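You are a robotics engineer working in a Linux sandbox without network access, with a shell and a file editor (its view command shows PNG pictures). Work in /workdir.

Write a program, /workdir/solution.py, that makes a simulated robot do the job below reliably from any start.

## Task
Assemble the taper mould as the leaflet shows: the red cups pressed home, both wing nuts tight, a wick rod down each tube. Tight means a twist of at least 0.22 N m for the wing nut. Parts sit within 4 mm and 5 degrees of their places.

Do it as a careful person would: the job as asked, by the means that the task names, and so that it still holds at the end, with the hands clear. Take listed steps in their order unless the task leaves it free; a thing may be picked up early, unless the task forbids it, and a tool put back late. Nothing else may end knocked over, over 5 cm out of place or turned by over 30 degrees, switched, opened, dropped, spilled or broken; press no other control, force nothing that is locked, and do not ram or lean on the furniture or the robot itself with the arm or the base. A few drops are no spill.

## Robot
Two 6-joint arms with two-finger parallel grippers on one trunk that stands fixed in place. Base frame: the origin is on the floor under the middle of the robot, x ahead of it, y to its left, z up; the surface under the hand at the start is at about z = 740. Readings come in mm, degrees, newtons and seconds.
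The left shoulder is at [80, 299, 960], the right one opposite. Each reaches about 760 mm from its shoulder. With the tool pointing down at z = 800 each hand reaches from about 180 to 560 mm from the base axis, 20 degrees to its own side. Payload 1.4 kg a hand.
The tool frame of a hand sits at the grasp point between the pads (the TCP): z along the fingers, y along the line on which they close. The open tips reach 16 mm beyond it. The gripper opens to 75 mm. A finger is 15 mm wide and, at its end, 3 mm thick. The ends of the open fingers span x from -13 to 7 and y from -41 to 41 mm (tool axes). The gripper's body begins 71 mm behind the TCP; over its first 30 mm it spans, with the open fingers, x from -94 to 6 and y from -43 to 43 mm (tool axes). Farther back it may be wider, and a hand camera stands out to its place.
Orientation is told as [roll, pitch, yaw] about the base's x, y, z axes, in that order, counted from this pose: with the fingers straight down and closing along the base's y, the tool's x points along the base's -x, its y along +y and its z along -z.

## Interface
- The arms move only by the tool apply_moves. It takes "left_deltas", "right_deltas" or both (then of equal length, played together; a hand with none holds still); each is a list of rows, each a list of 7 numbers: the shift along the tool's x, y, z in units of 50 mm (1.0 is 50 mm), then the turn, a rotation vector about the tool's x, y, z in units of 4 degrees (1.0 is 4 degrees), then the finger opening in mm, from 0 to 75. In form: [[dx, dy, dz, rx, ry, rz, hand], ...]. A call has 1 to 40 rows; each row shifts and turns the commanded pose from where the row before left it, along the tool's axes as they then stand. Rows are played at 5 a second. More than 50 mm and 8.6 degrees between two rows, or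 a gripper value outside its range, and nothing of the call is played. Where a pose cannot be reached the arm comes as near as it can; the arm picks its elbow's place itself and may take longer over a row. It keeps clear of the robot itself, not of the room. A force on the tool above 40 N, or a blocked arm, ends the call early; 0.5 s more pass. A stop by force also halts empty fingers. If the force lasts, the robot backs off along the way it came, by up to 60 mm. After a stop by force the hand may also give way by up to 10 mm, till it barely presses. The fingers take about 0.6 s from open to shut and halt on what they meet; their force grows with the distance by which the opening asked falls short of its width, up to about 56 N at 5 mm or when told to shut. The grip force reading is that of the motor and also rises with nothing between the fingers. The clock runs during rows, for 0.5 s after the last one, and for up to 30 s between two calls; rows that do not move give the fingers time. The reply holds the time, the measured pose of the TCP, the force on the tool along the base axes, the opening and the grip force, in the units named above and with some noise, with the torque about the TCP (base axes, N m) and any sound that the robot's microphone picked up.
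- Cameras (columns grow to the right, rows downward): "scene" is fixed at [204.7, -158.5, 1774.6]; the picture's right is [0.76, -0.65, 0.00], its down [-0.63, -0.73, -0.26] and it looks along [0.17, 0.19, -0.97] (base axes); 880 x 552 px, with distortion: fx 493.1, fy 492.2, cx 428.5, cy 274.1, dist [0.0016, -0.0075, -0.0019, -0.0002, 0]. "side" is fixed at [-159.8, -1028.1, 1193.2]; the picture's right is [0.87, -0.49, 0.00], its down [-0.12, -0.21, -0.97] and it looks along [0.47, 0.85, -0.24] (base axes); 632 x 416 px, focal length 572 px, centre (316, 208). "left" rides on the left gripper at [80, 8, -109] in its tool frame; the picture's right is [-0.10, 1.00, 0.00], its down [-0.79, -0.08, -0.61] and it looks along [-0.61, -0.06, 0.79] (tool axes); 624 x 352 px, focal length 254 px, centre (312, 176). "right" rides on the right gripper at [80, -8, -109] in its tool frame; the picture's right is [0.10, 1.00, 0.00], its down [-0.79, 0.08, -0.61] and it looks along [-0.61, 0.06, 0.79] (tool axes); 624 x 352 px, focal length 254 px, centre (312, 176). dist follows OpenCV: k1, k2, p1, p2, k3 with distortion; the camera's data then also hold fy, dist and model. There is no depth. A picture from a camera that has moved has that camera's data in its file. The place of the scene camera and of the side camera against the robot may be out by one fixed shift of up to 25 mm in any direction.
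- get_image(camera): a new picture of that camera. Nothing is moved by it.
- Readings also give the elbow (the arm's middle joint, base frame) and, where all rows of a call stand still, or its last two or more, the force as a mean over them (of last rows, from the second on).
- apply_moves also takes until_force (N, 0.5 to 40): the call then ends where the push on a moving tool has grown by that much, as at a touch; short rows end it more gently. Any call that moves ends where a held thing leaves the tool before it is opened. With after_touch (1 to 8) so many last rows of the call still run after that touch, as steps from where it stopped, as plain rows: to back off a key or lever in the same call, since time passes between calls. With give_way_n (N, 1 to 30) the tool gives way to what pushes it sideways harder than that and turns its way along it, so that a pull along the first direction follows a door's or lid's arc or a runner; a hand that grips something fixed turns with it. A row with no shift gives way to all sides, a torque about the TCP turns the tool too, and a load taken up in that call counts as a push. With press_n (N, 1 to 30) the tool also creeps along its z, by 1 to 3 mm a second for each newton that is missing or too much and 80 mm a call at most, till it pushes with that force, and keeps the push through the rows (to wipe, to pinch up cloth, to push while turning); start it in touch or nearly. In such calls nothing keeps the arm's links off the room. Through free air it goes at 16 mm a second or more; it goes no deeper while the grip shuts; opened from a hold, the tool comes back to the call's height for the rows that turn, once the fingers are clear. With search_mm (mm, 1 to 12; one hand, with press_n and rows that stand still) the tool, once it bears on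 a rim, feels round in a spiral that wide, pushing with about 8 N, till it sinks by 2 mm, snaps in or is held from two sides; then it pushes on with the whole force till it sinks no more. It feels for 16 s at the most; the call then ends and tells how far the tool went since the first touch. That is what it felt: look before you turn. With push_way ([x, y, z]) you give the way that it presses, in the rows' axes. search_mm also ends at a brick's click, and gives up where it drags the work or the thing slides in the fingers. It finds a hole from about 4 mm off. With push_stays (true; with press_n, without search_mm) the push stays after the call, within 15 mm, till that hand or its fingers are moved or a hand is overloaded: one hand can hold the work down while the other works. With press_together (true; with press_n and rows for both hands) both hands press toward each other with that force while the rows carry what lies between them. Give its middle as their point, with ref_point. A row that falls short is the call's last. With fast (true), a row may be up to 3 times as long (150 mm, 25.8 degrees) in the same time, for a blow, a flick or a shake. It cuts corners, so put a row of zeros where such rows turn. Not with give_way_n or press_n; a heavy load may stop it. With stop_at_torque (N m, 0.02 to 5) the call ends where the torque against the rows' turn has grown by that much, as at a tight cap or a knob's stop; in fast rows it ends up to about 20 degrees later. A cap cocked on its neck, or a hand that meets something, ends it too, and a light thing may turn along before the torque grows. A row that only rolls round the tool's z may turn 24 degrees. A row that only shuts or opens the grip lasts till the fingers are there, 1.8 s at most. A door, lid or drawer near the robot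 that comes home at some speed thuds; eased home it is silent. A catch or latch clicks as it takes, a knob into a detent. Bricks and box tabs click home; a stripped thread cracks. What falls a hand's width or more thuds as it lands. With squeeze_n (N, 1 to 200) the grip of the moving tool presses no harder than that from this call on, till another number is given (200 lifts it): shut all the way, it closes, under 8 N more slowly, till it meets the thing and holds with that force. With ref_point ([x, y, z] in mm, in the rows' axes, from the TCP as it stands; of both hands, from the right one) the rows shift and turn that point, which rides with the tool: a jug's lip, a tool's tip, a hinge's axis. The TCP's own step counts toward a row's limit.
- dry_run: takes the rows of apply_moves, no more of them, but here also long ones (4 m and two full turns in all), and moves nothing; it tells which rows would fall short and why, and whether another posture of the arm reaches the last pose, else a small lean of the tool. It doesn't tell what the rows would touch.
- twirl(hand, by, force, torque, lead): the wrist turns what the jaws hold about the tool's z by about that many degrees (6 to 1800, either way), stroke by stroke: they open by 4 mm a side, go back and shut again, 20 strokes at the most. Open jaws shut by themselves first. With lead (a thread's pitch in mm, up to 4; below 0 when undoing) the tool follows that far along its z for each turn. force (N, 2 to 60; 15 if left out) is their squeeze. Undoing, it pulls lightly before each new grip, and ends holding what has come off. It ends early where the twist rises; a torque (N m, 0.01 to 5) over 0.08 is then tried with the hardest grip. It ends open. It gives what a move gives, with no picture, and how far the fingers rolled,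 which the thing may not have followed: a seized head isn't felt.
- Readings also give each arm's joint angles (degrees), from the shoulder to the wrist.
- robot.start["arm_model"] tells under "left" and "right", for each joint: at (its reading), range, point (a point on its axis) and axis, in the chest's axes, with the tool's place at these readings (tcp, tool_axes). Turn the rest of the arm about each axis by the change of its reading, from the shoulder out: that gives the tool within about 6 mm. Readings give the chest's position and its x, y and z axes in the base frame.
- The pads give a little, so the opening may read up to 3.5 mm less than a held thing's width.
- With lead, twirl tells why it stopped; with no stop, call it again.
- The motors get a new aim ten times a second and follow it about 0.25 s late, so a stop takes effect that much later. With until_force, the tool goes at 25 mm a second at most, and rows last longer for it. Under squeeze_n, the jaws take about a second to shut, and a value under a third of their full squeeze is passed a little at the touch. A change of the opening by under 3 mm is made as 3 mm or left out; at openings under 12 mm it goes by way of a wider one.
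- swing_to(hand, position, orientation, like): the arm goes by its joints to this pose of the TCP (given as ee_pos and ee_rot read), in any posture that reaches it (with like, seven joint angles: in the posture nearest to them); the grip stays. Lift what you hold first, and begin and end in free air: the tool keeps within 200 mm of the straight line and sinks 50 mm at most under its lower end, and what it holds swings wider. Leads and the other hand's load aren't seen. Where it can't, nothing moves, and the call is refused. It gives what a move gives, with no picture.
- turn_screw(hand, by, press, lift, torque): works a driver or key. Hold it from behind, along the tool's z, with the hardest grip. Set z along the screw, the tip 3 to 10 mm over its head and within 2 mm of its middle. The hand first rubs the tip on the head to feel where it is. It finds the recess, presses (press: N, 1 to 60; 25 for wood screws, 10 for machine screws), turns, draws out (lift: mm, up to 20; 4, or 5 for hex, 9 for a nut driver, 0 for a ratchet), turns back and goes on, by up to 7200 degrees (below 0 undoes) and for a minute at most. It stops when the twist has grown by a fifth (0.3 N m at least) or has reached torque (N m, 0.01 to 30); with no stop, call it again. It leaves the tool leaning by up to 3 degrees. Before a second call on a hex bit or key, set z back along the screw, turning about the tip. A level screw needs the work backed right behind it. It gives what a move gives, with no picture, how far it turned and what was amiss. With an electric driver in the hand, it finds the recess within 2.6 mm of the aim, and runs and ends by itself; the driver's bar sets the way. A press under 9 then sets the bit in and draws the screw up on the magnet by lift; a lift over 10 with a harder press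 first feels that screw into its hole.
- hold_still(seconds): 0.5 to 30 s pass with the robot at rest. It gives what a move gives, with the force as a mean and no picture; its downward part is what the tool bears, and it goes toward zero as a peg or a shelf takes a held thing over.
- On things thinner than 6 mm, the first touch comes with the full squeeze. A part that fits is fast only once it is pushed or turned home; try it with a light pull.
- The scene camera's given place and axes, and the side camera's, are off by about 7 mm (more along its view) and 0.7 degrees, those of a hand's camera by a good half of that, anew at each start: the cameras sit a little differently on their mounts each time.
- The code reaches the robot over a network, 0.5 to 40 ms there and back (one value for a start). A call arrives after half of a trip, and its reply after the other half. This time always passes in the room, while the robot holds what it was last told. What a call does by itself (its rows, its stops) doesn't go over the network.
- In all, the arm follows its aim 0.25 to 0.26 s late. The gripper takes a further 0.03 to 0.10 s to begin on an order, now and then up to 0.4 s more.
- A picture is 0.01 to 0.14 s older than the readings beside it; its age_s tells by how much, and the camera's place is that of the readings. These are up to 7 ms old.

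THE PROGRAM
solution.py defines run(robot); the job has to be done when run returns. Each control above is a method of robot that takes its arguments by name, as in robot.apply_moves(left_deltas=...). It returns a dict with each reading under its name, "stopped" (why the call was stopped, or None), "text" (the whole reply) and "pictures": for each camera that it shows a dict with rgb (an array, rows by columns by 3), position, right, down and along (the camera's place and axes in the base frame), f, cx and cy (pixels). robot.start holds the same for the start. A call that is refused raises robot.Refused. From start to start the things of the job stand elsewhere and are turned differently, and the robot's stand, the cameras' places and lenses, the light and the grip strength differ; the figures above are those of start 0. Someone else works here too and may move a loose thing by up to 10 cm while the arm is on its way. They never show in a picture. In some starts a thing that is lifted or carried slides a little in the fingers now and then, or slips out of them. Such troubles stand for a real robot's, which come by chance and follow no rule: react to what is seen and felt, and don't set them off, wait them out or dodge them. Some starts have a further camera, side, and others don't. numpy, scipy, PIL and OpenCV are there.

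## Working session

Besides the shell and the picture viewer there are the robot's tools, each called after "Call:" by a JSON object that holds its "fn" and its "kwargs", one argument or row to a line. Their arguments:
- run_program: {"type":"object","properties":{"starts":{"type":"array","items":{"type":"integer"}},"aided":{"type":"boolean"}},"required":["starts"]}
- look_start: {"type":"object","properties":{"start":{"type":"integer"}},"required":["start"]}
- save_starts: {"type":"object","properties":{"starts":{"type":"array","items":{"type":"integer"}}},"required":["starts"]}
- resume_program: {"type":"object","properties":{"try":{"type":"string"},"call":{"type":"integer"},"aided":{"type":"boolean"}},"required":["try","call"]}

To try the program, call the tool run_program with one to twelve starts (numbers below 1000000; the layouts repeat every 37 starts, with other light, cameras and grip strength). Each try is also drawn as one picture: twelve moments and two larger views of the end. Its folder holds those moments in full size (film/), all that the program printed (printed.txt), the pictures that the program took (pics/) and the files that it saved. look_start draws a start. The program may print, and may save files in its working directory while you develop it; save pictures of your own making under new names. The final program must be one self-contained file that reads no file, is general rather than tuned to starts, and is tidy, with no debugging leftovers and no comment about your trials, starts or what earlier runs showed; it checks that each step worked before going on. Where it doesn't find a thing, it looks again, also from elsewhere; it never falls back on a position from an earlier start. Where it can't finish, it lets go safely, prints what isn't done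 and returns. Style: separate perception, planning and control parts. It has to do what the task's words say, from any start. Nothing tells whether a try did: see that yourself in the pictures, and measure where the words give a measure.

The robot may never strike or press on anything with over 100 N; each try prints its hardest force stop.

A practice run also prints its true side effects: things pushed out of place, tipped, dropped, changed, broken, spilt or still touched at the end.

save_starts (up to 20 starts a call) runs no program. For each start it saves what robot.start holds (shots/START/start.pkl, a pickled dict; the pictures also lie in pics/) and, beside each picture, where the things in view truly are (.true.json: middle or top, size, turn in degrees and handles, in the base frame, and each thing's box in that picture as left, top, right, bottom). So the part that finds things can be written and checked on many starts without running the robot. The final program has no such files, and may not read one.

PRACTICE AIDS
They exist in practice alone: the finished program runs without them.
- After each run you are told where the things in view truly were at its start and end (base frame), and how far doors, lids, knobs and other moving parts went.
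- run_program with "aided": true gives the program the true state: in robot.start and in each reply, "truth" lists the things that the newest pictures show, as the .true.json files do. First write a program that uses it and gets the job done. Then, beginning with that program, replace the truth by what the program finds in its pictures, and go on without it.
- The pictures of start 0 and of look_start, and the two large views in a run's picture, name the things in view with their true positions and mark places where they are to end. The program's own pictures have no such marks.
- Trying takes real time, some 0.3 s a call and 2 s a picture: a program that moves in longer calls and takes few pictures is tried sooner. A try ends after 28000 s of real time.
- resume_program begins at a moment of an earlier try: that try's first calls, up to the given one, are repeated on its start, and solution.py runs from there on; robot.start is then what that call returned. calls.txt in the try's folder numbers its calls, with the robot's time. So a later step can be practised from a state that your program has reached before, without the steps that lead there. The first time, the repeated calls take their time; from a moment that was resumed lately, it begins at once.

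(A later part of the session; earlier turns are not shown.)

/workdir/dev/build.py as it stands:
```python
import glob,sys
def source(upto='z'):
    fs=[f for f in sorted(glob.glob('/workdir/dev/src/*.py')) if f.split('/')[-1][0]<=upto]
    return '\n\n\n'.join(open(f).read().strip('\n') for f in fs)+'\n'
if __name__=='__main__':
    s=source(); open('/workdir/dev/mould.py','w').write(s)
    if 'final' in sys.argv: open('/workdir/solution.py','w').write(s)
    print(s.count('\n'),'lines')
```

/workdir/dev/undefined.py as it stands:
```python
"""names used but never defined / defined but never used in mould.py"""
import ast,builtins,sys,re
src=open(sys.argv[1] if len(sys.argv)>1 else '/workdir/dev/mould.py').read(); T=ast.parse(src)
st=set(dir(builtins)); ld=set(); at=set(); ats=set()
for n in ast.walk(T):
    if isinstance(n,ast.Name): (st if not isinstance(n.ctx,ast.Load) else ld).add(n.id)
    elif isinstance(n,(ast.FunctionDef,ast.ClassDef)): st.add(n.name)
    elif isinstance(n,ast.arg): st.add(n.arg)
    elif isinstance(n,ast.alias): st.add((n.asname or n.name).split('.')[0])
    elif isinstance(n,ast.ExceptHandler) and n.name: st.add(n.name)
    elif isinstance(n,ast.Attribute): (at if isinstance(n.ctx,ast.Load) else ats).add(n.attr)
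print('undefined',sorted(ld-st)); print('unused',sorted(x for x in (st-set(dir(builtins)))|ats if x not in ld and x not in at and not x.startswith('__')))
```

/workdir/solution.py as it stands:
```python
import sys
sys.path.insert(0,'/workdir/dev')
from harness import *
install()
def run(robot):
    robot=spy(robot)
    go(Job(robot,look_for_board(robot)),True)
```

```bash
cd /workdir/dev; cat src/n_hand.py src/o_nuts.py src/p_job.py
```

```text
# ======================================================================================================
# Control: handling parts
# ======================================================================================================

SQUEEZE = {CUP: 5, TUBE: 40, PLATE: 45, NUT: 25, ROD: 20}
# A part is lowered in stages: the height over its place that is aimed at, and the one that shows that it is past a rim.
STAGES = {CUP: ((0, 5),), TUBE: ((-3, 3),), PLATE: ((15, 20), (-3, 3.5)), NUT: ((-2, 5),),
          ROD: ((88, 93), (-3, 3 + ROD_FALL))}
STIRS = (0, 2.0, 3.0, 4.5, 6.0)
HOPS = np.r_[np.zeros((1, 3)), 1.5 * heading(np.arange(3) * 120 * DEG)]  # where a tube is tried, one after the other
CUP_DEPTH = 12.0
PUSHES = (22, 28, 33, 38, 43)  # N, as reckoned from the joints' stiffness
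SLID = {CUP: 6.0, TUBE: 4.5, PLATE: 3.0, NUT: 1.0, ROD: 5.0}  # the least shift in the fingers that a picture can tell
TUBE_SLIDE = 30.0  # how far a tube may slide along its length in the fingers
HOPELESS = 5  # the number of failures at which a grip is given up
FINGERTIPS = (0, 0, 10)
PARKED = np.array([65, -10, 0, 0, 0, 0]) * DEG


class Hand:
    """An arm at work: it travels, looks, takes parts and puts them down."""

    def __init__(self, arm, workspace, planner):
        self.arm, self.workspace, self.planner = arm, workspace, planner
        self.part = self.grip = self.place = None
        self.parked, self.failures = False, 0

    def slide(self, goal, speed=10.0):
        check(self.arm.follow(self.arm.line(goal), speed))

    def rise(self, height, speed=12.0):
        self.slide(shifted(self.arm.tool, height * EZ), speed)

    @property
    def leeway(self):
        """How far the held part may stick out beyond where it is thought to be."""
        return TUBE_SLIDE * (self.part.kind is TUBE)

    def load(self):
        """The points that the held part may take up, in the tool's frame."""
        if not self.part:
            return np.zeros((0, 3))
        points = self.part.kind.wires
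        return carry(invert(self.grip), points * (1, 1, 1 + self.leeway / abs(points[:, 2]).max()))

    def travel(self, joints, opening=None):
        arm = self.arm
        if not arm.command_known or (arm.rows_played > MOST_ROWS and not self.part):
            arm.anchor()
        width = max(arm.width, opening or 0)
        path = route(arm.model, arm.joints, joints, width, self.load(), self.planner.obstacles())
        self.parked = False
        check(arm.follow(path, 26 if self.part else 34, opening))

    def hover(self, tool, height, opening=None):
        self.travel(raised(self.arm.model, self.arm.model.solve(tool)[0], height), opening)

    def park(self):
        if not self.parked:
            self.travel(PARKED * (SIDES[self.arm.side], 1, 1, 1, 1, 1))
            self.parked = True

    def observe(self):
        """Takes a picture and learns from it where the arm, what it holds and the other parts are."""
        arm = self.arm
        for _ in range(2):
            view = arm.picture()
            if self.part:
                self.follow_part(view)
                view.hide([carry(arm.tool @ invert(self.grip), piece) for piece in self.part.kind.pieces], 8)
            unhidden = view.free.copy()
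            view.hide(self.workspace.pieces_in_mould(), 1)
            if arm.locate(view) and self.workspace.prepare(view, arm.side):
                self.workspace.take_in(view)
                view = copy.copy(view)
                view.free = unhidden
                return view
            check(arm.rest(2))
        return None

    def follow_part(self, view):
        """Takes note if a view shows that the held part has moved in the fingers."""
        kind, frame = self.part.kind, invert(self.grip)
        if self.arm.width < 0.6 * widths(kind, self.grip) - 2:
            self.failures += 1
        fit = fit_held(view, self.arm.model.seat(), kind, frame, self.arm.width)
        if fit.share > 0.55 and norm(carry(fit.frame, kind.vertices) - carry(frame, kind.vertices)).max() > SLID[kind]:
            self.grip = invert(fit.frame)

    def watch(self):
        """Looks, and gives up the move under way if the held part has shifted too much for its plan."""
        grip = self.grip
        self.observe()
        change = difference(self.grip, grip)
        if norm(change[:3]) > 8 + self.leeway or norm(change[3:]) > 8 * DEG:
            raise Interrupted(f"the {self.part.kind.name} has shifted in the fingers")

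    def hold(self, part, grip):
        self.part = self.workspace.held = part
        self.grip, self.failures = grip, 0

    def listen(self):
        """A pop tells that a tube has drawn its cup out of the socket."""
        if self.arm.heard("pop"):
            for place, cup in self.workspace.mounted(CUP).items():
                cup.fast &= self.place not in (place, None)

    def recover(self):
        """Gets back into free air after a move that went wrong."""
        arm = self.arm
        arm.rest(5)
        self.failures += 1
        if self.part and arm.width < 1.2:
            self.part.frame = arm.tool @ invert(self.grip)
            self.workspace.disturb(self.part)
            self.workspace.lose(self.part)
            self.hold(None, None)
        if not self.part and arm.opening < arm.width - 1:
            arm.rest(opening=arm.width + 2 * RELEASE_ROOM)
        arm.follow(arm.line(shifted(arm.tool, 35 * EZ)), 12)
        self.listen()

    def shut(self, squeeze):
        """Shuts the fingers and gives their opening. A part that shifts between them may stop the first try."""
        if self.arm.rest(opening=0, squeeze_n=squeeze):
            check(self.arm.rest(4))
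        return self.arm.width

    def grasp(self, plan):
        arm, part = self.arm, plan.part
        for height in (75.0, 28.0)[part.place is not None:]:
            self.hover(plan.tool, height, plan.opening)
            before, view = part.frame, self.observe()
            if part.place is not None:
                self.workspace.confirm(part, view)
            plan = self.planner.revised(plan, before)
        low = part.place is None and tip_clearance(plan.tool, plan.opening) < 2.5
        arm.settle(shifted(plan.tool, (9 if part.kind is NUT else 16) * EZ), FINGERTIPS, tolerance=1.0, tries=3)
        self.workspace.disturb(part)
        arm.sink(shifted(plan.tool, -(4 if low else 0 if stands(part, ROD) else 1) * EZ), FINGERTIPS, step=3.0)
        width = self.shut(SQUEEZE[part.kind])
        as_meant = -(10 if part.kind is CUP else 5) < width - widths(part.kind, plan.grip) < 4 and width > 1.2
        somehow = part.kind in (NUT, ROD) and not stands(part, ROD) and width > 6
        if not (as_meant or somehow):
            arm.rest(opening=plan.opening)
            part.checked = False
            if part.place is None:
                self.workspace.lose(part)
            raise Interrupted(f"the fingers shut to {width} mm on the {part.kind.name}")
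        self.workspace.parts.remove(part)
        self.hold(part, displaced(plan.grip, plan.tool, arm.tool))
        self.place, part.place, self.failures = part.place, None, 0 if as_meant else HOPELESS

    def take(self, plan):
        self.grasp(plan)
        self.observe()
        self.rise(lift_height(self.part))

    def let_go(self, place=None):
        arm, part = self.arm, self.part
        part.frame, part.views, part.place = arm.tool @ invert(self.grip), [], place
        part.checked, part.doubts = False, 0
        check(arm.rest(opening=max(widths(part.kind, self.grip), arm.width) + 2 * RELEASE_ROOM))
        self.workspace.parts.append(part)
        self.hold(None, None)
        return part

    def put_down(self, plan):
        self.hover(plan.goal @ self.grip, lift_height(Part(self.part.kind, plan.goal)))
        self.watch()
        self.arm.settle(shifted(plan.goal, 10 * EZ) @ self.grip, tolerance=1.5, tries=1)
        self.arm.sink(shifted(plan.goal, -2.5 * EZ) @ self.grip)
        self.planner.used_rests.append(plan.goal)
        part = self.let_go()
        self.workspace.disturb(part)
        part.frame = lowered(part.kind, levelled(part.kind, part.frame))
        self.rise(30)

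    def foot(self):
        """The middle of the held part's lower end, in the tool's frame."""
        return carry(invert(self.grip), self.part.kind.vertices[:, 2].min() * EZ)

    def aim(self, goal):
        """Brings the held part right above its place."""
        arm, height = self.arm, ENTRY[self.part.kind]
        self.hover(goal @ self.grip, height + 6 + self.leeway)
        self.watch()
        if self.leeway:
            self.slide(shifted(goal, (height + 4) * EZ) @ self.grip)
        for _ in range(2):
            arm.settle(shifted(goal, height * EZ) @ self.grip, self.foot())
            self.watch()
            if arm.miss(shifted(goal, height * EZ) @ self.grip, self.foot()) < 1.0:
                break

    def height_over(self, goal):
        """How much of the way down to a pose the held part still has to go, at its highest corner."""
        ends = self.part.kind.vertices * (1, 1, 0) * (self.part.kind is PLATE)
        return (carry(self.arm.tool @ invert(self.grip), ends) - carry(goal, ends))[:, 2].max()

    def stir(self, goal, radius):
        """Rubs the held part round on the rim that it bears on, so that it drops in."""
        angles = np.linspace(0, 3 * np.pi, 32)
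        radii = radius * np.interp(angles, np.array([0, 0.4, 2.4, 3]) * np.pi, [0, 1, 1, 0])
        steps = np.zeros((len(angles), 6))
        steps[:, :3] = radii[:, None] * heading(angles) + (self.height_over(goal) - 0.7) * EZ
        steps[:, 5] = (self.part.kind is PLATE) * radii * np.sin(2.5 * angles) / STUDS[1]
        self.arm.creep(nudged(goal, steps) @ self.grip, self.foot(), weight=1.6)

    def centre_flag(self, goal):
        """Brings the held rod's flag right over its tube, since one that slides in off the middle turns."""
        tool = shifted(goal, 11 * EZ) @ self.grip
        self.arm.sink(tool, self.foot(), 8.0)
        self.arm.settle(tool, FINGERTIPS, tolerance=1.0, tries=2)

    def draw_back(self):
        """Lifts the held rod till the fingertips are out of its tube, where they would jam as they open."""
        for _ in range(4):
            lack = TUBE_TOP + 0.5 - carry(self.arm.tool, FINGER_PAD)[:, 2].min()
            if lack > 0:
                self.arm.creep(shifted(self.arm.tool, (lack + 1) * EZ)[None], FINGERTIPS)

    def stir_in(self, goal):
        """Lowers the held part into its place, and feels for the way wherever it sticks. Tells whether that worked."""
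        kind = self.part.kind
        for depth, limit in STAGES[kind]:
            if kind is ROD and depth < 0:
                self.centre_flag(goal)
            for radius in STIRS:
                if radius:
                    self.stir(goal, radius)
                self.arm.sink(shifted(goal, depth * EZ) @ self.grip, self.foot(), 4.0 if kind is ROD else 2.0)
                if self.height_over(goal) > limit and radius > 2 and kind is CUP:
                    check(self.arm.push(2.5 * radius, self.foot()))
                if self.height_over(goal) < limit:
                    break
            else:
                return False
        return True

    def twist_down(self, goal, limit, weight):
        """Twists the held tube to and fro under a light weight, unless it is within this height of its place already.

        Tells whether it is then.
        """
        if self.height_over(goal) > limit:
            steps = np.zeros((13, 6))
            steps[:, 2], steps[:, 5] = self.height_over(goal) - 1.5, 8 * DEG * np.sin(np.arange(13) * np.pi / 3)
            self.arm.creep(nudged(goal, steps) @ self.grip, self.foot(), weight)
        return self.height_over(goal) < limit

    def hop_in(self, goal):
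        """Dips the held tube into its cup, and lifts it again where it meets the rim. Tells whether it went in.

        It is never forced, since it would wedge in the cup or swing in the fingers. Where it meets the rim or the
        bottom early, it sticks out of the fingers farther than was thought.
        """
        (depth, limit), = STAGES[TUBE]
        for aim in shifted(goal, HOPS):
            self.arm.dip(shifted(aim, CUP_DEPTH * EZ) @ self.grip, self.foot(), 6.0)
            entered = self.twist_down(aim, CUP_DEPTH - 2.7, 0.5)
            if entered:
                self.arm.sink(shifted(aim, depth * EZ) @ self.grip, self.foot(), 2.0)
                if self.twist_down(aim, limit, 2.0):
                    return True
            self.grip = shifted(self.grip, max(self.height_over(aim) - (0 if entered else CUP_DEPTH), 0) * EZ)
            self.slide(shifted(aim, ENTRY[TUBE] * EZ) @ self.grip)
            self.watch()
        self.failures = HOPELESS
        return False

    def lower_in(self, goal):
        kind = self.part.kind
        if not (self.hop_in if kind is TUBE else self.stir_in)(goal):
            raise Interrupted(f"the {kind.name} doesn't go in")
        self.observe()
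        askew = angle_between(axis_of(self.arm.tool @ invert(self.grip)), EZ) > 12 * DEG
        if askew or (kind is not TUBE and self.height_over(goal) > STAGES[kind][-1][1] + 1.5):
            raise Interrupted(f"the {kind.name} has given way in the fingers")

    def press_home(self, cup):
        """Pushes the held cup, or the tube in it, down with growing force till the cup snaps in."""
        self.shut(45)
        for force in PUSHES:
            stopped = cup.fast or self.arm.push(force, self.foot(), aslant=0.3)
            cup.fast |= self.arm.heard("snap")
            if stopped:
                break

    def holds_back(self, goal):
        """Whether the held part stays in its place under a light pull."""
        self.arm.creep(shifted(goal, np.array([[2], [4], [6], [8]]) * EZ) @ self.grip, self.foot())
        height = self.height_over(goal)
        self.arm.sink(goal @ self.grip, self.foot())
        return height < 3.5

    def leave(self, goal, place):
        """Lets go of a part that is in its place, and checks that it stays there."""
        part = self.let_go(place)
        part.frame = goal
        self.rise(30)
        self.listen()
        self.workspace.confirm(part, self.observe())

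    def insert(self, plan):
        self.place = plan.place
        self.aim(plan.goal)
        self.arm.heard("snap")
        self.lower_in(plan.goal)
        self.listen()
        if self.part.kind in (CUP, TUBE):
            cup = self.workspace.mounted(CUP)[plan.place] if self.part.kind is TUBE else self.part
            cup.fast |= self.arm.heard("snap")
            if not cup.fast and slant(self.arm.tool) < 35 * DEG:
                self.press_home(cup)
        if self.part.kind is ROD:
            self.draw_back()
            self.part.fast = plan.for_good
        self.planner.used_rests = []
        self.leave(plan.goal, plan.place)

    def press(self, plan, cup):
        """Grips a cup that sits in its socket, or the tube in it, and presses it home.

        One that doesn't snap under the hardest push may have been home already.
        """
        goal, place = plan.part.frame, cup.place
        self.grasp(plan)
        self.press_home(cup)
        cup.fast = cup.fast or (self.height_over(goal) < 2.5 and (self.part is not cup or self.holds_back(goal)))
        if not cup.fast:
            raise Interrupted("the cup doesn't go home")
        self.leave(goal, place)
# ======================================================================================================
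# Control: tightening a wing nut
# ======================================================================================================

SEATING_TORQUE, FINAL_TORQUE = 0.15, 0.48  # N m; the final one is as read, with the wrist's own friction
MOST_STROKES = 22


class NutTurner:
    """Runs a nut down its stud in half turns, and tightens it."""

    def __init__(self, hand, nut, plan):
        self.hand, self.arm, self.nut, self.plan = hand, hand.arm, nut, plan

    @property
    def roll(self):
        return self.plan.roll(self.arm.tool)

    def joints(self, rolls, lift):
        return self.arm.model.solve(self.plan.tools(pos(self.nut.frame) + lift * EZ, rolls))[0]

    def sweep(self, roll, lift, **options):
        rolls = np.linspace(self.roll, roll, int(abs(roll - self.roll) / (5 * DEG)) + 2)[1:]
        return self.arm.follow(self.joints(rolls, lift), 34, **options)

    def note_turn(self, angle):
        x, y, height = pos(self.nut.frame)
        height = max(height + THREAD_PITCH * angle / (2 * np.pi), THREAD_END)
        self.nut.frame = pose(about(EZ, angle) @ rot(self.nut.frame), (x, y, height))

    def wrench(self):
        """Turns on in small steps with the hardest grip. Tells whether the nut became tight."""
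        self.hand.shut(200)
        for roll in np.arange(self.roll, -SWEEP - 12 * DEG, -4 * DEG)[1:]:
            check(self.arm.play([self.joints(roll, -1.0) + self.arm.bias] * 3))
            if self.arm.moment[2] > FINAL_TORQUE:
                return True
        return False

    def stroke(self, squeeze):
        """Grips the nut, turns it as far as the wrist goes and lets go. Tells whether it is tight."""
        arm = self.arm
        if self.hand.shut(squeeze) < 10:
            arm.rest(opening=WING_ROOM)
            raise Interrupted("the fingers missed the nut on its stud")
        start, by_wings = self.roll, arm.width > 30
        seated = self.sweep(-SWEEP + 5 * DEG, -1.5, stop_at_torque=SEATING_TORQUE)
        tight = bool(seated) and not by_wings and self.wrench()
        self.note_turn(self.roll - start + (arm.width > 30) * np.pi / 2)
        check(arm.rest(opening=WING_ROOM))
        return tight

    def run(self):
        arm, nut, plan = self.arm, self.nut, self.plan
        self.hand.hover(plan.tools(pos(nut.frame), plan.first_roll(nut)), 25.0, WING_ROOM)
        self.hand.workspace.confirm(nut, self.hand.observe())
        if abs(plan.first_roll(nut) - self.roll) > 10 * DEG:
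            check(self.sweep(plan.first_roll(nut), 25.0))
        tool = plan.tools(pos(nut.frame), plan.first_roll(nut))
        arm.settle(shifted(tool, 16 * EZ), FINGERTIPS, tolerance=1.0, tries=2)
        arm.sink(shifted(tool, -1 * EZ), FINGERTIPS, step=3.0)
        for count in range(MOST_STROKES):
            if self.stroke(12 if count < 2 else 25):
                break
            check(self.sweep(plan.first_roll(nut), 0.5))
        else:
            raise Interrupted("the nut doesn't get tight")
        self.hand.rise(30)
        nut.frame[2, 3] = THREAD_END
        self.hand.workspace.confirm(nut, self.hand.observe())
        nut.fast = nut.frame[2, 3] < THREAD_END + 3
# ======================================================================================================
# The job
# ======================================================================================================

# Where each hand looks first, for the left one: the TCP's place, then the tool's tilt and roll in degrees.
SURVEY = (((-60, 260, 960), 0, 0), ((-20, 300, 960), 0, -90), ((-20, 300, 950), 5, 80), ((-40, 60, 950), 10, 0),
          ((-20, 60, 940), 15, -60), ((-60, 0, 930), 25, 50), ((-40, 150, 920), 0, 10))
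SEARCH_POINTS = np.stack(grid([-160, 0, 150, 280], [-450, -225, 0, 225, 450], [MAT_TOP]), 1)
CLOSE_LOOKS = [175, 220, 290]
MISHAPS = (Interrupted, ValueError, LookupError, cv2.error)  # the latter ones from a fit that finds nothing to hold to
PARDONED = {CUP: 1, TUBE: 1, PLATE: 0, NUT: 1, ROD: 3}  # how often a grip may fail before a new one is preferred


class Job:
    def __init__(self, robot, board):
        self.robot, self.board, self.random = robot, board, np.random.default_rng(0)
        self.workspace = Workspace(self.board, self.random)
        arms = {side: Arm(robot, side, self.board, self.random) for side in SIDES}
        self.planner = Planner(self.workspace, {side: arm.model for side, arm in arms.items()})
        self.hands = {side: Hand(arm, self.workspace, self.planner) for side, arm in arms.items()}
        self.first_looks = [self.overview] + [partial(self.survey, side) for side in SIDES]

    def hand(self, side):
        """The hand of a side, with the other one out of its way."""
        for other in self.hands.values():
            if other.arm.side != side:
                other.park()
        return self.hands[side]

    def overview(self):
        for hand in self.hands.values():
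            hand.park()
        view = View(self.robot.get_image(camera="scene")["pictures"]["scene"], invert(self.board))
        for hand in self.hands.values():
            arm = hand.arm
            view.hide(link_pieces(arm.model.shoulder(), chain(arm.model.true_joints(arm.joints))[0]), 4)
            view.hide([carry(arm.tool, piece) for piece in hand_pieces(arm.width) + camera_pieces(arm.model.seat())], 4)
        view.camera = fit_camera([view], board_edges, view.camera, spread(20, 1.5), (10, 6, 3, 3)).frame
        if self.workspace.prepare(view, "scene"):
            self.workspace.take_in(view)

    def survey(self, side):
        hand, mirror = self.hand(side), SIDES[side]
        model = hand.arm.model
        for place, tilt, roll in SURVEY:
            place = np.array(place) * (1, mirror, 1)
            x, y, _ = place - pos(model.shoulder())
            rotation = about(EZ, np.arctan2(y, x)) @ about(EY, -tilt * DEG) @ about(EZ, mirror * roll * DEG)
            hand.travel(raised(model, model.solve(pose(rotation @ FINGERS_DOWN, place))[0]), WIDE_OPEN)
            hand.observe()

    def inspect(self, point, poorness, distances, but=None):
        """Looks at a point from the best side that a hand can get to, and gives the view."""
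        side, joints = self.planner.viewpoint(point, poorness, self.workspace.screens(but), distances)
        if side is None:
            return None
        hand = self.hand(side)
        hand.travel(joints, WIDE_OPEN)
        return hand.observe()

    def examine(self, part):
        """Takes a close look at a part from some other side."""
        way = unit(EZ + 0.7 * heading(self.random.uniform(0, 2 * np.pi)))
        return self.inspect(part.middle, lambda ways: 6 * (1 - ways @ way), CLOSE_LOOKS, part)

    def search(self, kind):
        """Looks for the missing parts of a kind: from high above, where one was last, then all over the table."""
        workspace = self.workspace
        last, workspace.sought = workspace.lost.pop(kind, MAT_TOP * EZ) * (1, 1, 0) + MAT_TOP * EZ, kind
        self.overview()
        for point in [last, *SEARCH_POINTS[np.argsort(norm(SEARCH_POINTS - last))]]:
            workspace.clearest(kind)
            if not workspace.missing(kind):
                break
            way = unit(EZ + 0.3 * heading(self.random.uniform(0, 2 * np.pi)))
            self.inspect(point, lambda ways: 12 * (1 - ways @ way), [270, 330])
        workspace.lost.pop(kind, None)
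        workspace.sought = None

    def fetch(self, kind):
        """Takes the part of a kind that is easiest to go on with; a rod that has fallen comes first."""
        for other in KINDS:
            due = other in self.workspace.lost or (other is kind and not self.workspace.loose(kind))
            if due and self.workspace.missing(other):
                self.search(other)
        if not self.workspace.free_places(kind) or self.workspace.slack():
            return
        parts = self.workspace.clearest(kind)
        if not parts:
            raise Interrupted(f"a {kind.name} is nowhere to be seen")
        fallen = [part for part in parts if kind is ROD and not stands(part, ROD)]
        taking = self.planner.plan_taking(fallen) if fallen else Taking()
        if not np.isfinite(taking.cost) and len(fallen) < len(parts):
            taking = self.planner.plan_taking([part for part in parts if part not in fallen])
        if not np.isfinite(taking.cost):
            self.examine(parts[self.random.integers(len(parts))])
            raise Interrupted(f"no way to take a {kind.name}")
        part = taking.part
        if part.ambiguous and part.doubts < 4:
            way = unit(axis_of(part.frame) + 0.2 * part.doubts * self.random.normal(size=3))
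            part.doubts += 1
            self.inspect(part.middle, lambda ways: 12 * (1 - abs(ways @ way)), CLOSE_LOOKS, part)
        else:
            self.hand(taking.side).take(taking)

    def put(self, hand):
        """Puts a held part into its place, or down for a new grip if it has to be or if this grip fails."""
        side, part = hand.arm.side, hand.part
        handicap = 4 * REGRIP_COST * max(hand.failures - PARDONED[part.kind], part.ambiguous)
        putting = self.planner.plan_putting(side, part, hand.grip, handicap) if hand.failures < HOPELESS else Putting()
        if not np.isfinite(putting.cost):
            hand.put_down(self.planner.plan_riddance(side, part, hand.grip))
        elif putting.place is None:
            hand.put_down(putting)
        else:
            hand.insert(putting)

    def press(self, cup):
        taking = self.planner.plan_pressing(self.workspace.mounted(TUBE).get(cup.place, cup))
        if not np.isfinite(taking.cost):
            raise Interrupted("no way to press the cup")
        self.hand(taking.side).press(taking, cup)

    def tighten(self, nut):
        turning = self.planner.plan_turning(nut)
        if not np.isfinite(turning.cost):
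            raise Interrupted("no way to turn the nut")
        NutTurner(self.hand(turning.side), nut, turning).run()

    def take_out(self, part):
        """Takes a rod that only waits in a tube, or a part that sits awry."""
        part.fast = False
        taking = self.planner.plan_taking([part])
        if not np.isfinite(taking.cost):
            raise Interrupted(f"no way to take the {part.kind.name} out")
        self.hand(taking.side).take(taking)

    def step(self, kind):
        """Does the next thing for a kind of part."""
        holders, slack = [hand for hand in self.hands.values() if hand.part], self.workspace.slack()
        unchecked = [part for part in self.workspace.mounted(kind).values() if not part.checked]
        awry = [part for part in unchecked if part.doubts > 1]
        if self.first_looks:
            self.first_looks[0]()
            del self.first_looks[0]
        elif holders:
            self.put(holders[0])
        elif awry:
            self.take_out(awry[0])
        elif unchecked:
            self.workspace.confirm(unchecked[0], self.examine(unchecked[0]))
        elif slack:
            {CUP: self.press, NUT: self.tighten, ROD: self.take_out}[slack[0].kind](slack[0])
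        else:
            self.fetch(kind)

    def left(self, kind):
        """How many parts of a kind are still to do."""
        return kind.count - sum(part.checked and not part.slack for part in self.workspace.mounted(kind).values())

    def recover(self, kind):
        """Gets clear after a mishap. One with the guide plate may have upset the tubes."""
        for hand in self.hands.values():
            if not hand.parked:
                hand.recover()
        for tube in self.workspace.mounted(TUBE).values():
            tube.checked &= kind is not PLATE

    def work(self):
        """Mounts the parts in the leaflet's order, till all are in or one kind has taken too many tries."""
        steps, mishaps = Counter(), Counter()
        while kind := next(filter(self.left, ORDER), None):
            if steps[kind] > 40 + 20 * kind.count or mishaps[kind] > 20 + 6 * kind.count:
                return
            steps[kind] += 1
            try:
                self.step(kind)
            except (*MISHAPS, self.robot.Refused) as mishap:
                print(f"Trying again: {mishap}.")
                mishaps[kind] += 1
                self.recover(kind)

    def end(self):
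        """Leaves the hands empty and clear of the work."""
        for hand in sorted(self.hands.values(), key=lambda hand: hand.part is None):
            for _ in range(3):
                try:
                    if hand.part:
                        hand.put_down(self.planner.plan_riddance(hand.arm.side, hand.part, hand.grip))
                    hand.park()
                except (*MISHAPS, self.robot.Refused):
                    hand.recover()


def look_for_board(robot):
    for camera in ("scene", "scene", "left", "right"):
        board = find_board(robot.get_image(camera=camera)["pictures"][camera])
        if board is not None:
            return board
    return None


def run(robot):
    board = look_for_board(robot)
    if board is None:
        print("Nothing is done: the board with the mould is nowhere to be seen.")
        return
    job = Job(robot, board)
    try:
        job.work()
    finally:
        job.end()
    undone = [f"{job.left(kind)} x {kind.name}" for kind in ORDER if job.left(kind)]
    print("Not done: " + ", ".join(undone) if undone else "The mould is assembled.")
```

```bash
cd /workdir/dev; python3 build.py; export OMP_NUM_THREADS=1; (timeout 560 python3 t17.py $(seq 0 18) > ../tmp/t17a.txt 2>&1 &) ; timeout 560 python3 t17.py $(seq 19 36) > ../tmp/t17b.txt 2>&1; sleep 5; cat ../tmp/t17a.txt ../tmp/t17b.txt
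```

```text
2951 lines
0 [460  30] C: l0>0 l0>0 l40>53 l36>36sL l15>56s l7>8 T: l0>0 l8>8 l15>15 l23>23 P: l26>26 sk14 off1 w45 (6) N: r36>46s l7>8 r0>0sL r48>45s r7>8 R: l53>53#3 r38>38#2 r30>30#1 r30>30#0 27s
1 [510  30] C: l0>0 l15>15 l23>23 l30>30 T: l15>15 l15>15 l23>23 r30>30 P: l27>11 sk26 off27 w14 (20)s[-120  -30]-90 l8>8 sk0 off0 w44 (5) N: r0>0sL r48>45s l7>8 r24>24sL l48>45s r15>15 R: r30>30#0w l45>45#3 r45>45#2 r38>38#1 r38>38#0 33s
2 [460 -20] C: r0>0 l0>0 l0>0 l15>15 T: l8>8 l15>15 l23>23 l0>0sL l45>45 P: r26>26 sk14 off1 w45 (6) N: r16>47s r0>0 r48>38sL l48>45s l7>8 R: r38>38#3 r30>30#2 r23>23#1 r30>30#0 33s
3 [510 -20] C: r0>0 l0>0 l23>23 l40>53 T: r15>15 l15>15 r0>0sL r45>45 l30>60s l23>23 P: r30>18 sk26 off27 w14 (21)s[-120  -59]90 r15>15 sk0 off1 w44 (5) N: r44>43s l15>15 r48>44s r7>8 R: r45>45#3 r38>38#2 r30>30#1 r38>38#0 41s
4 [510 -20] C: r8>8 l0>0 l30>30 l47>47sL l47>45 T: l15>15 l23>23 r30>30 l38>38 P: r30>18 sk26 off27 w14 (21)s[-120  -59]90 r15>15 sk0 off1 w44 (5) N: r0>0sL r48>45s l15>15 r24>14sL l48>45s r7>8 R: r45>45#3 r38>38#2 r30>30#1 r38>38#0 39s
5 [ 460 -120] C: r0>0 r0>0 r0>0 l15>15 T: r0>0 l23>23 l38>53 l38>53 P: r20>20 sk14 off1 w45 (5) N: r40>42s r0>0 r8>8sL r48>45s l15>15 R: r23>23#3 r15>15#2 r15>15#1 r30>30#0 34s
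6 [ 510 -120] C: r0>0 r30>30 r38>38 r45>45 T: r8>8 l30>30 l38>38 l45>45 P: r16>8 sk14 off58 w45 (17)s[-120   45]90 r8>8 sk0 off0 w44 (3) N: r0>0sL r48>45s r7>8 r48>46s l22>23 R: r30>30#3 r23>23#2 r23>23#1 r38>38#0 34s
7 [510  80] C: l0>0 l0>0 l0>0 l30>58s l22>23 T: l8>8 l15>15 l15>15 l30>30 P: l16>9 sk14 off25 w14 (18)s[-120    0]-90 l15>15 sk0 off1 w44 (4) N: l48>45s l7>8 r12>2sL r48>45s r22>23 R: l45>45#3 r38>38#1w l30>30#2 r45>45#1 r38>38#0 36s
8 [460 -20] C: r0>0 l0>0 l27>48s r0>0 l33>30sL l40>53 T: l8>8 r8>8 l15>15 l30>30 P: r26>26 sk14 off1 w45 (6) N: r27>35s l7>8 r0>0sL r48>45s r0>0 R: r38>38#3 r30>30#2 r23>23#1 r30>30#0 33s
9 [510 -70] C: l23>23 l38>38 l15>15 r15>49s r0>0 T: r23>23 l23>23 l38>38 l45>45 P: r27>11 sk26 off27 w14 (19)s[-120   75]90 r8>8 sk0 off0 w44 (4) N: r48>45s r7>8 r24>24sL r48>45s l15>15 R: r38>38#3 r30>30#2 r23>23#1 r38>38#0 34s
10 [460  30] C: l0>0 r0>0 l0>0 l23>23 T: l0>0 l8>8 l15>15 l23>23 P: l26>26 sk14 off1 w45 (6) N: r8>8sL l48>45s r7>8 r8>8sL r48>45s l7>8 R: l53>53#3 r38>38#2 r30>30#1 r30>30#0 31s
11 [410 -20] C: r0>0 l0>0 l0>0 r0>0 T: l0>0 l15>15 l38>53 l38>53 P: r30>30 sk0 off0 w44 (2) N: r0>0sL l48>45s l0>0 r27>37sL l48>45s r0>0 R: r30>30#3 r23>23#2 r15>15#1 r15>15#0 39s
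12 [ 510 -120] C: r0>0 r0>0 l30>30 l45>45 T: r15>15 l30>30 l38>38 l45>45 P: r16>8 sk14 off58 w45 (17)s[-120   45]90 r8>8 sk0 off0 w44 (3) N: r48>45s r7>8 r20>0sL l48>45s l22>23 R: r30>30#3 r23>23#2 r23>23#1 r38>38#0 36s
13 [510 -20] C: l0>0 l23>23 l38>38 l15>49s r15>15 T: r15>15 l15>15 l23>23 l0>0sL r45>45 P: r30>18 sk26 off27 w14 (21)s[-120  -59]90 r15>15 sk0 off1 w44 (5) N: r4>47s l15>15 r36>47s r7>8 R: r45>45#3 r38>38#2 r30>30#1 r38>38#0 39s
14 [510  30] C: l0>0 l0>0 l23>23 l30>30 T: l15>15 l15>15 l0>0sL l52>38 l0>0sL l38>53 P: l27>11 sk26 off27 w14 (20)s[-120  -30]-90 l8>8 sk0 off0 w44 (5) N: r36>46s l7>8 r12>2sL l48>45s r15>15 R: r30>30#0w l45>45#3 r45>45#2 r38>38#1 r38>38#0 46s
19 [ 460 -120] C: r0>0 r0>0 l15>15 l45>45 T: r15>15 l23>23 l30>30 l33>60s r0>0 P: r20>20 sk14 off1 w45 (5) N: r32>32sL l48>45s r7>8 r48>14sL l48>45s r15>15 R: r23>23#3 r15>15#2 r15>15#1 r30>30#0 27s
20 [510 -70] C: r0>0 l23>23 r30>30 l45>45sL r40>53 T: r15>15 r23>23 l23>23 l38>53 P: r27>11 sk26 off27 w14 (19)s[-120   75]90 r8>8 sk0 off0 w44 (4) N: r48>45s r7>8 r36>0sL r48>45s l15>15 R: r38>38#3 r30>30#2 r23>23#1 r38>38#0 33s
21 [410  30] C: l0>0 l0>0 l0>0 l21>56s r0>0 T: l0>0 l0>0 l8>8 l15>15 P: l30>30 sk0 off0 w44 (2) N: l48>45s r0>0 r16>3sL r20>49s l0>0 R: l45>45#3 r30>30#2 r23>23#1 r15>15#0 33s
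22 [460  30] C: l0>0 l0>0 l23>23 l15>21sL l53>38 T: l0>0 l8>8 l15>15 l0>0sL l45>45 P: l26>26 sk14 off1 w45 (6) N: r16>16sL l48>45s r7>8 r12>12sL l48>45s l0>0 R: l53>53#3 r38>38#2 r30>30#1 r30>30#0 35s
23 [510 -70] C: l23>23 l30>30 r30>30 l45>45 T: r23>23 l23>23 l38>38 l0>0sL r52>38 P: r27>11 sk26 off27 w14 (19)s[-120   75]90 r8>8 sk0 off0 w44 (4) N: r12>36s r7>8 r28>28sL r48>45s l15>15 R: r38>38#3 r30>30#2 r23>23#1 r38>38#0 37s
24 [510  80] C: l0>0 l0>0 l0>0 l15>49s l22>23 T: l8>8 l15>15 l30>30 l38>53 P: l16>9 sk14 off25 w14 (18)s[-120    0]-90 l15>15 sk0 off1 w44 (4) N: r12>12sL r48>45s l7>8 r12>2sL r48>45s r22>23 R: l45>45#3 r38>38#1w l30>30#2 r45>45#1 r38>38#0 41s
25 [410 -70] C: l0>0 r0>0 l8>8 l30>30sL l45>45 T: r8>8 l8>8 l15>15 r23>27sL l38>53 P: r23>23 sk0 off1 w44 (1) N: r4>4sL r48>39s r0>0 r16>16sL l48>34s l0>0 R: r23>23#3 r15>15#2 r15>15#1 r15>15#0 44s
26 [510  30] C: l0>0 l0>0 l23>23 l23>22s r15>15 T: l15>15 l15>15 l30>30 l0>0sL l38>53 P: l27>11 sk26 off27 w14 (20)s[-120  -30]-90 l8>8 sk0 off0 w44 (5) N: r36>49s l8>8 r48>44s r15>15 R: r30>30#0w l45>45#3 r45>45#2 r38>38#1 r38>38#0 50s
27 [ 460 -120] C: r0>0 l15>15 r30>30 l45>45 T: r0>0 l23>23 l30>30 l8>8sL r40>53 P: r20>20 sk14 off1 w45 (5) N: r32>32sL l48>45s r7>8 r24>32 R: r23>23#3 r15>15#2 r15>15#1 r30>30#0 31s
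28 [510 -70] C: r0>0 r0>0 r23>23 l23>23 T: l23>23 l30>30 l0>0sL r52>38 l33>60s r15>15 P: r27>11 sk26 off27 w14 (19)s[-120   75]90 r8>8 sk0 off0 w44 (4) N: r28>28sL l48>45s r7>8 r36>47s l15>15 R: r38>38#3 r30>30#2 r23>23#1 r38>38#0 31s
29 [510 -20] C: l0>0 l33>50s r0>0 l17>56s r0>0 l42>42sL l45>45 T: l15>15 l23>23 r30>30 l0>0sL r45>45 P: r30>18 sk26 off27 w14 (21)s[-120  -59]90 r15>15 sk0 off1 w44 (5) N: r8>47s l15>15 r8>8sL r48>45s r7>8 R: r45>45#3 r38>38#2 r30>30#1 r38>38#0 46s
30 [ 460 -120] C: r0>0 l15>15 l30>30 l45>45 T: r0>0 l23>23 l30>30 r23>27sL r40>53 P: r20>20 sk14 off1 w45 (5) N: r48>45s r0>0 r24>45s l15>15 R: r23>23#3 r15>15#2 r15>15#1 r30>30#0 34s
31 [410 -70] C: l0>0 r0>0 r0>0 r29>50s r0>0 T: r0>0 l8>8 l15>15 r23>23 P: r23>23 sk0 off1 w44 (1) N: r4>4sL l48>34s r0>0 r48>39s l0>0 R: r23>23#3 r15>15#2 r15>15#1 r15>15#0 44s
32 [510 -70] C: r0>0 r23>23 l30>30 l23>23 T: l23>23 l30>30 l38>38 r45>45 P: r27>11 sk26 off27 w14 (19)s[-120   75]90 r8>8 sk0 off0 w44 (4) N: r0>0sL r48>45s r7>8 r44>34sL l48>45s l15>15 R: r38>38#3 r30>30#2 r23>23#1 r38>38#0 39s
33 [510  30] C: l0>0 r0>0 l23>23 l38>38 T: l15>15 l15>15 l23>23 l45>45 P: l27>11 sk26 off27 w14 (20)s[-120  -30]-90 l8>8 sk0 off0 w44 (5) N: r36>41s l8>8 l40>40sL r48>45s r15>15 R: r30>30#0w l45>45#3 r45>45#2 r38>38#1 r38>38#0 31s
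```

```bash
cd /workdir/dev; awk 'length>120' src/*.py; python3 undefined.py; python3 build.py final; cp -r src src_038; cd ..; python3 -c "import solution; print(solution.run)"; grep -n "open(\|pickle\|truth\|print(" solution.py; head -40 solution.py
```

```text
undefined []
unused ['_']
2951 lines
<function run at 0x7f970564fd80>
2916:                print(f"Trying again: {mishap}.")
2943:        print("Nothing is done: the board with the mould is nowhere to be seen.")
2951:    print("Not done: " + ", ".join(undone) if undone else "The mould is assembled.")
"""Assembles the taper mould: cups, tubes, guide plate, wing nuts, wick rods, in the leaflet's order.

The parts of this file: geometry, kinematics, perception, planning, control, and the job itself.
Lengths are in mm and angles in radians. Unless a name says otherwise, places are told in the board's
frame: the origin lies under the middle of the mould base, y runs along the mould and z is the height
above the floor. A pose is a 4 x 4 matrix.
"""
import copy
from collections import Counter
from dataclasses import dataclass, field, replace
from functools import partial

import cv2
import numpy as np
from scipy.spatial import ConvexHull
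from scipy.spatial.transform import Rotation

# ======================================================================================================
# Geometry
# ======================================================================================================

DEG = np.pi / 180
EX, EY, EZ = np.eye(3)


def norm(v):
    return np.linalg.norm(v, axis=-1)


def unit(v):
    v = np.asarray(v, float)
    return v / (norm(v)[..., None] + 1e-12)


def angle_between(a, b):
    return np.arccos(np.clip((unit(a) * unit(b)).sum(-1), -1, 1))


def turn(vector):
    """Rotation matrices of rotation vectors."""
```

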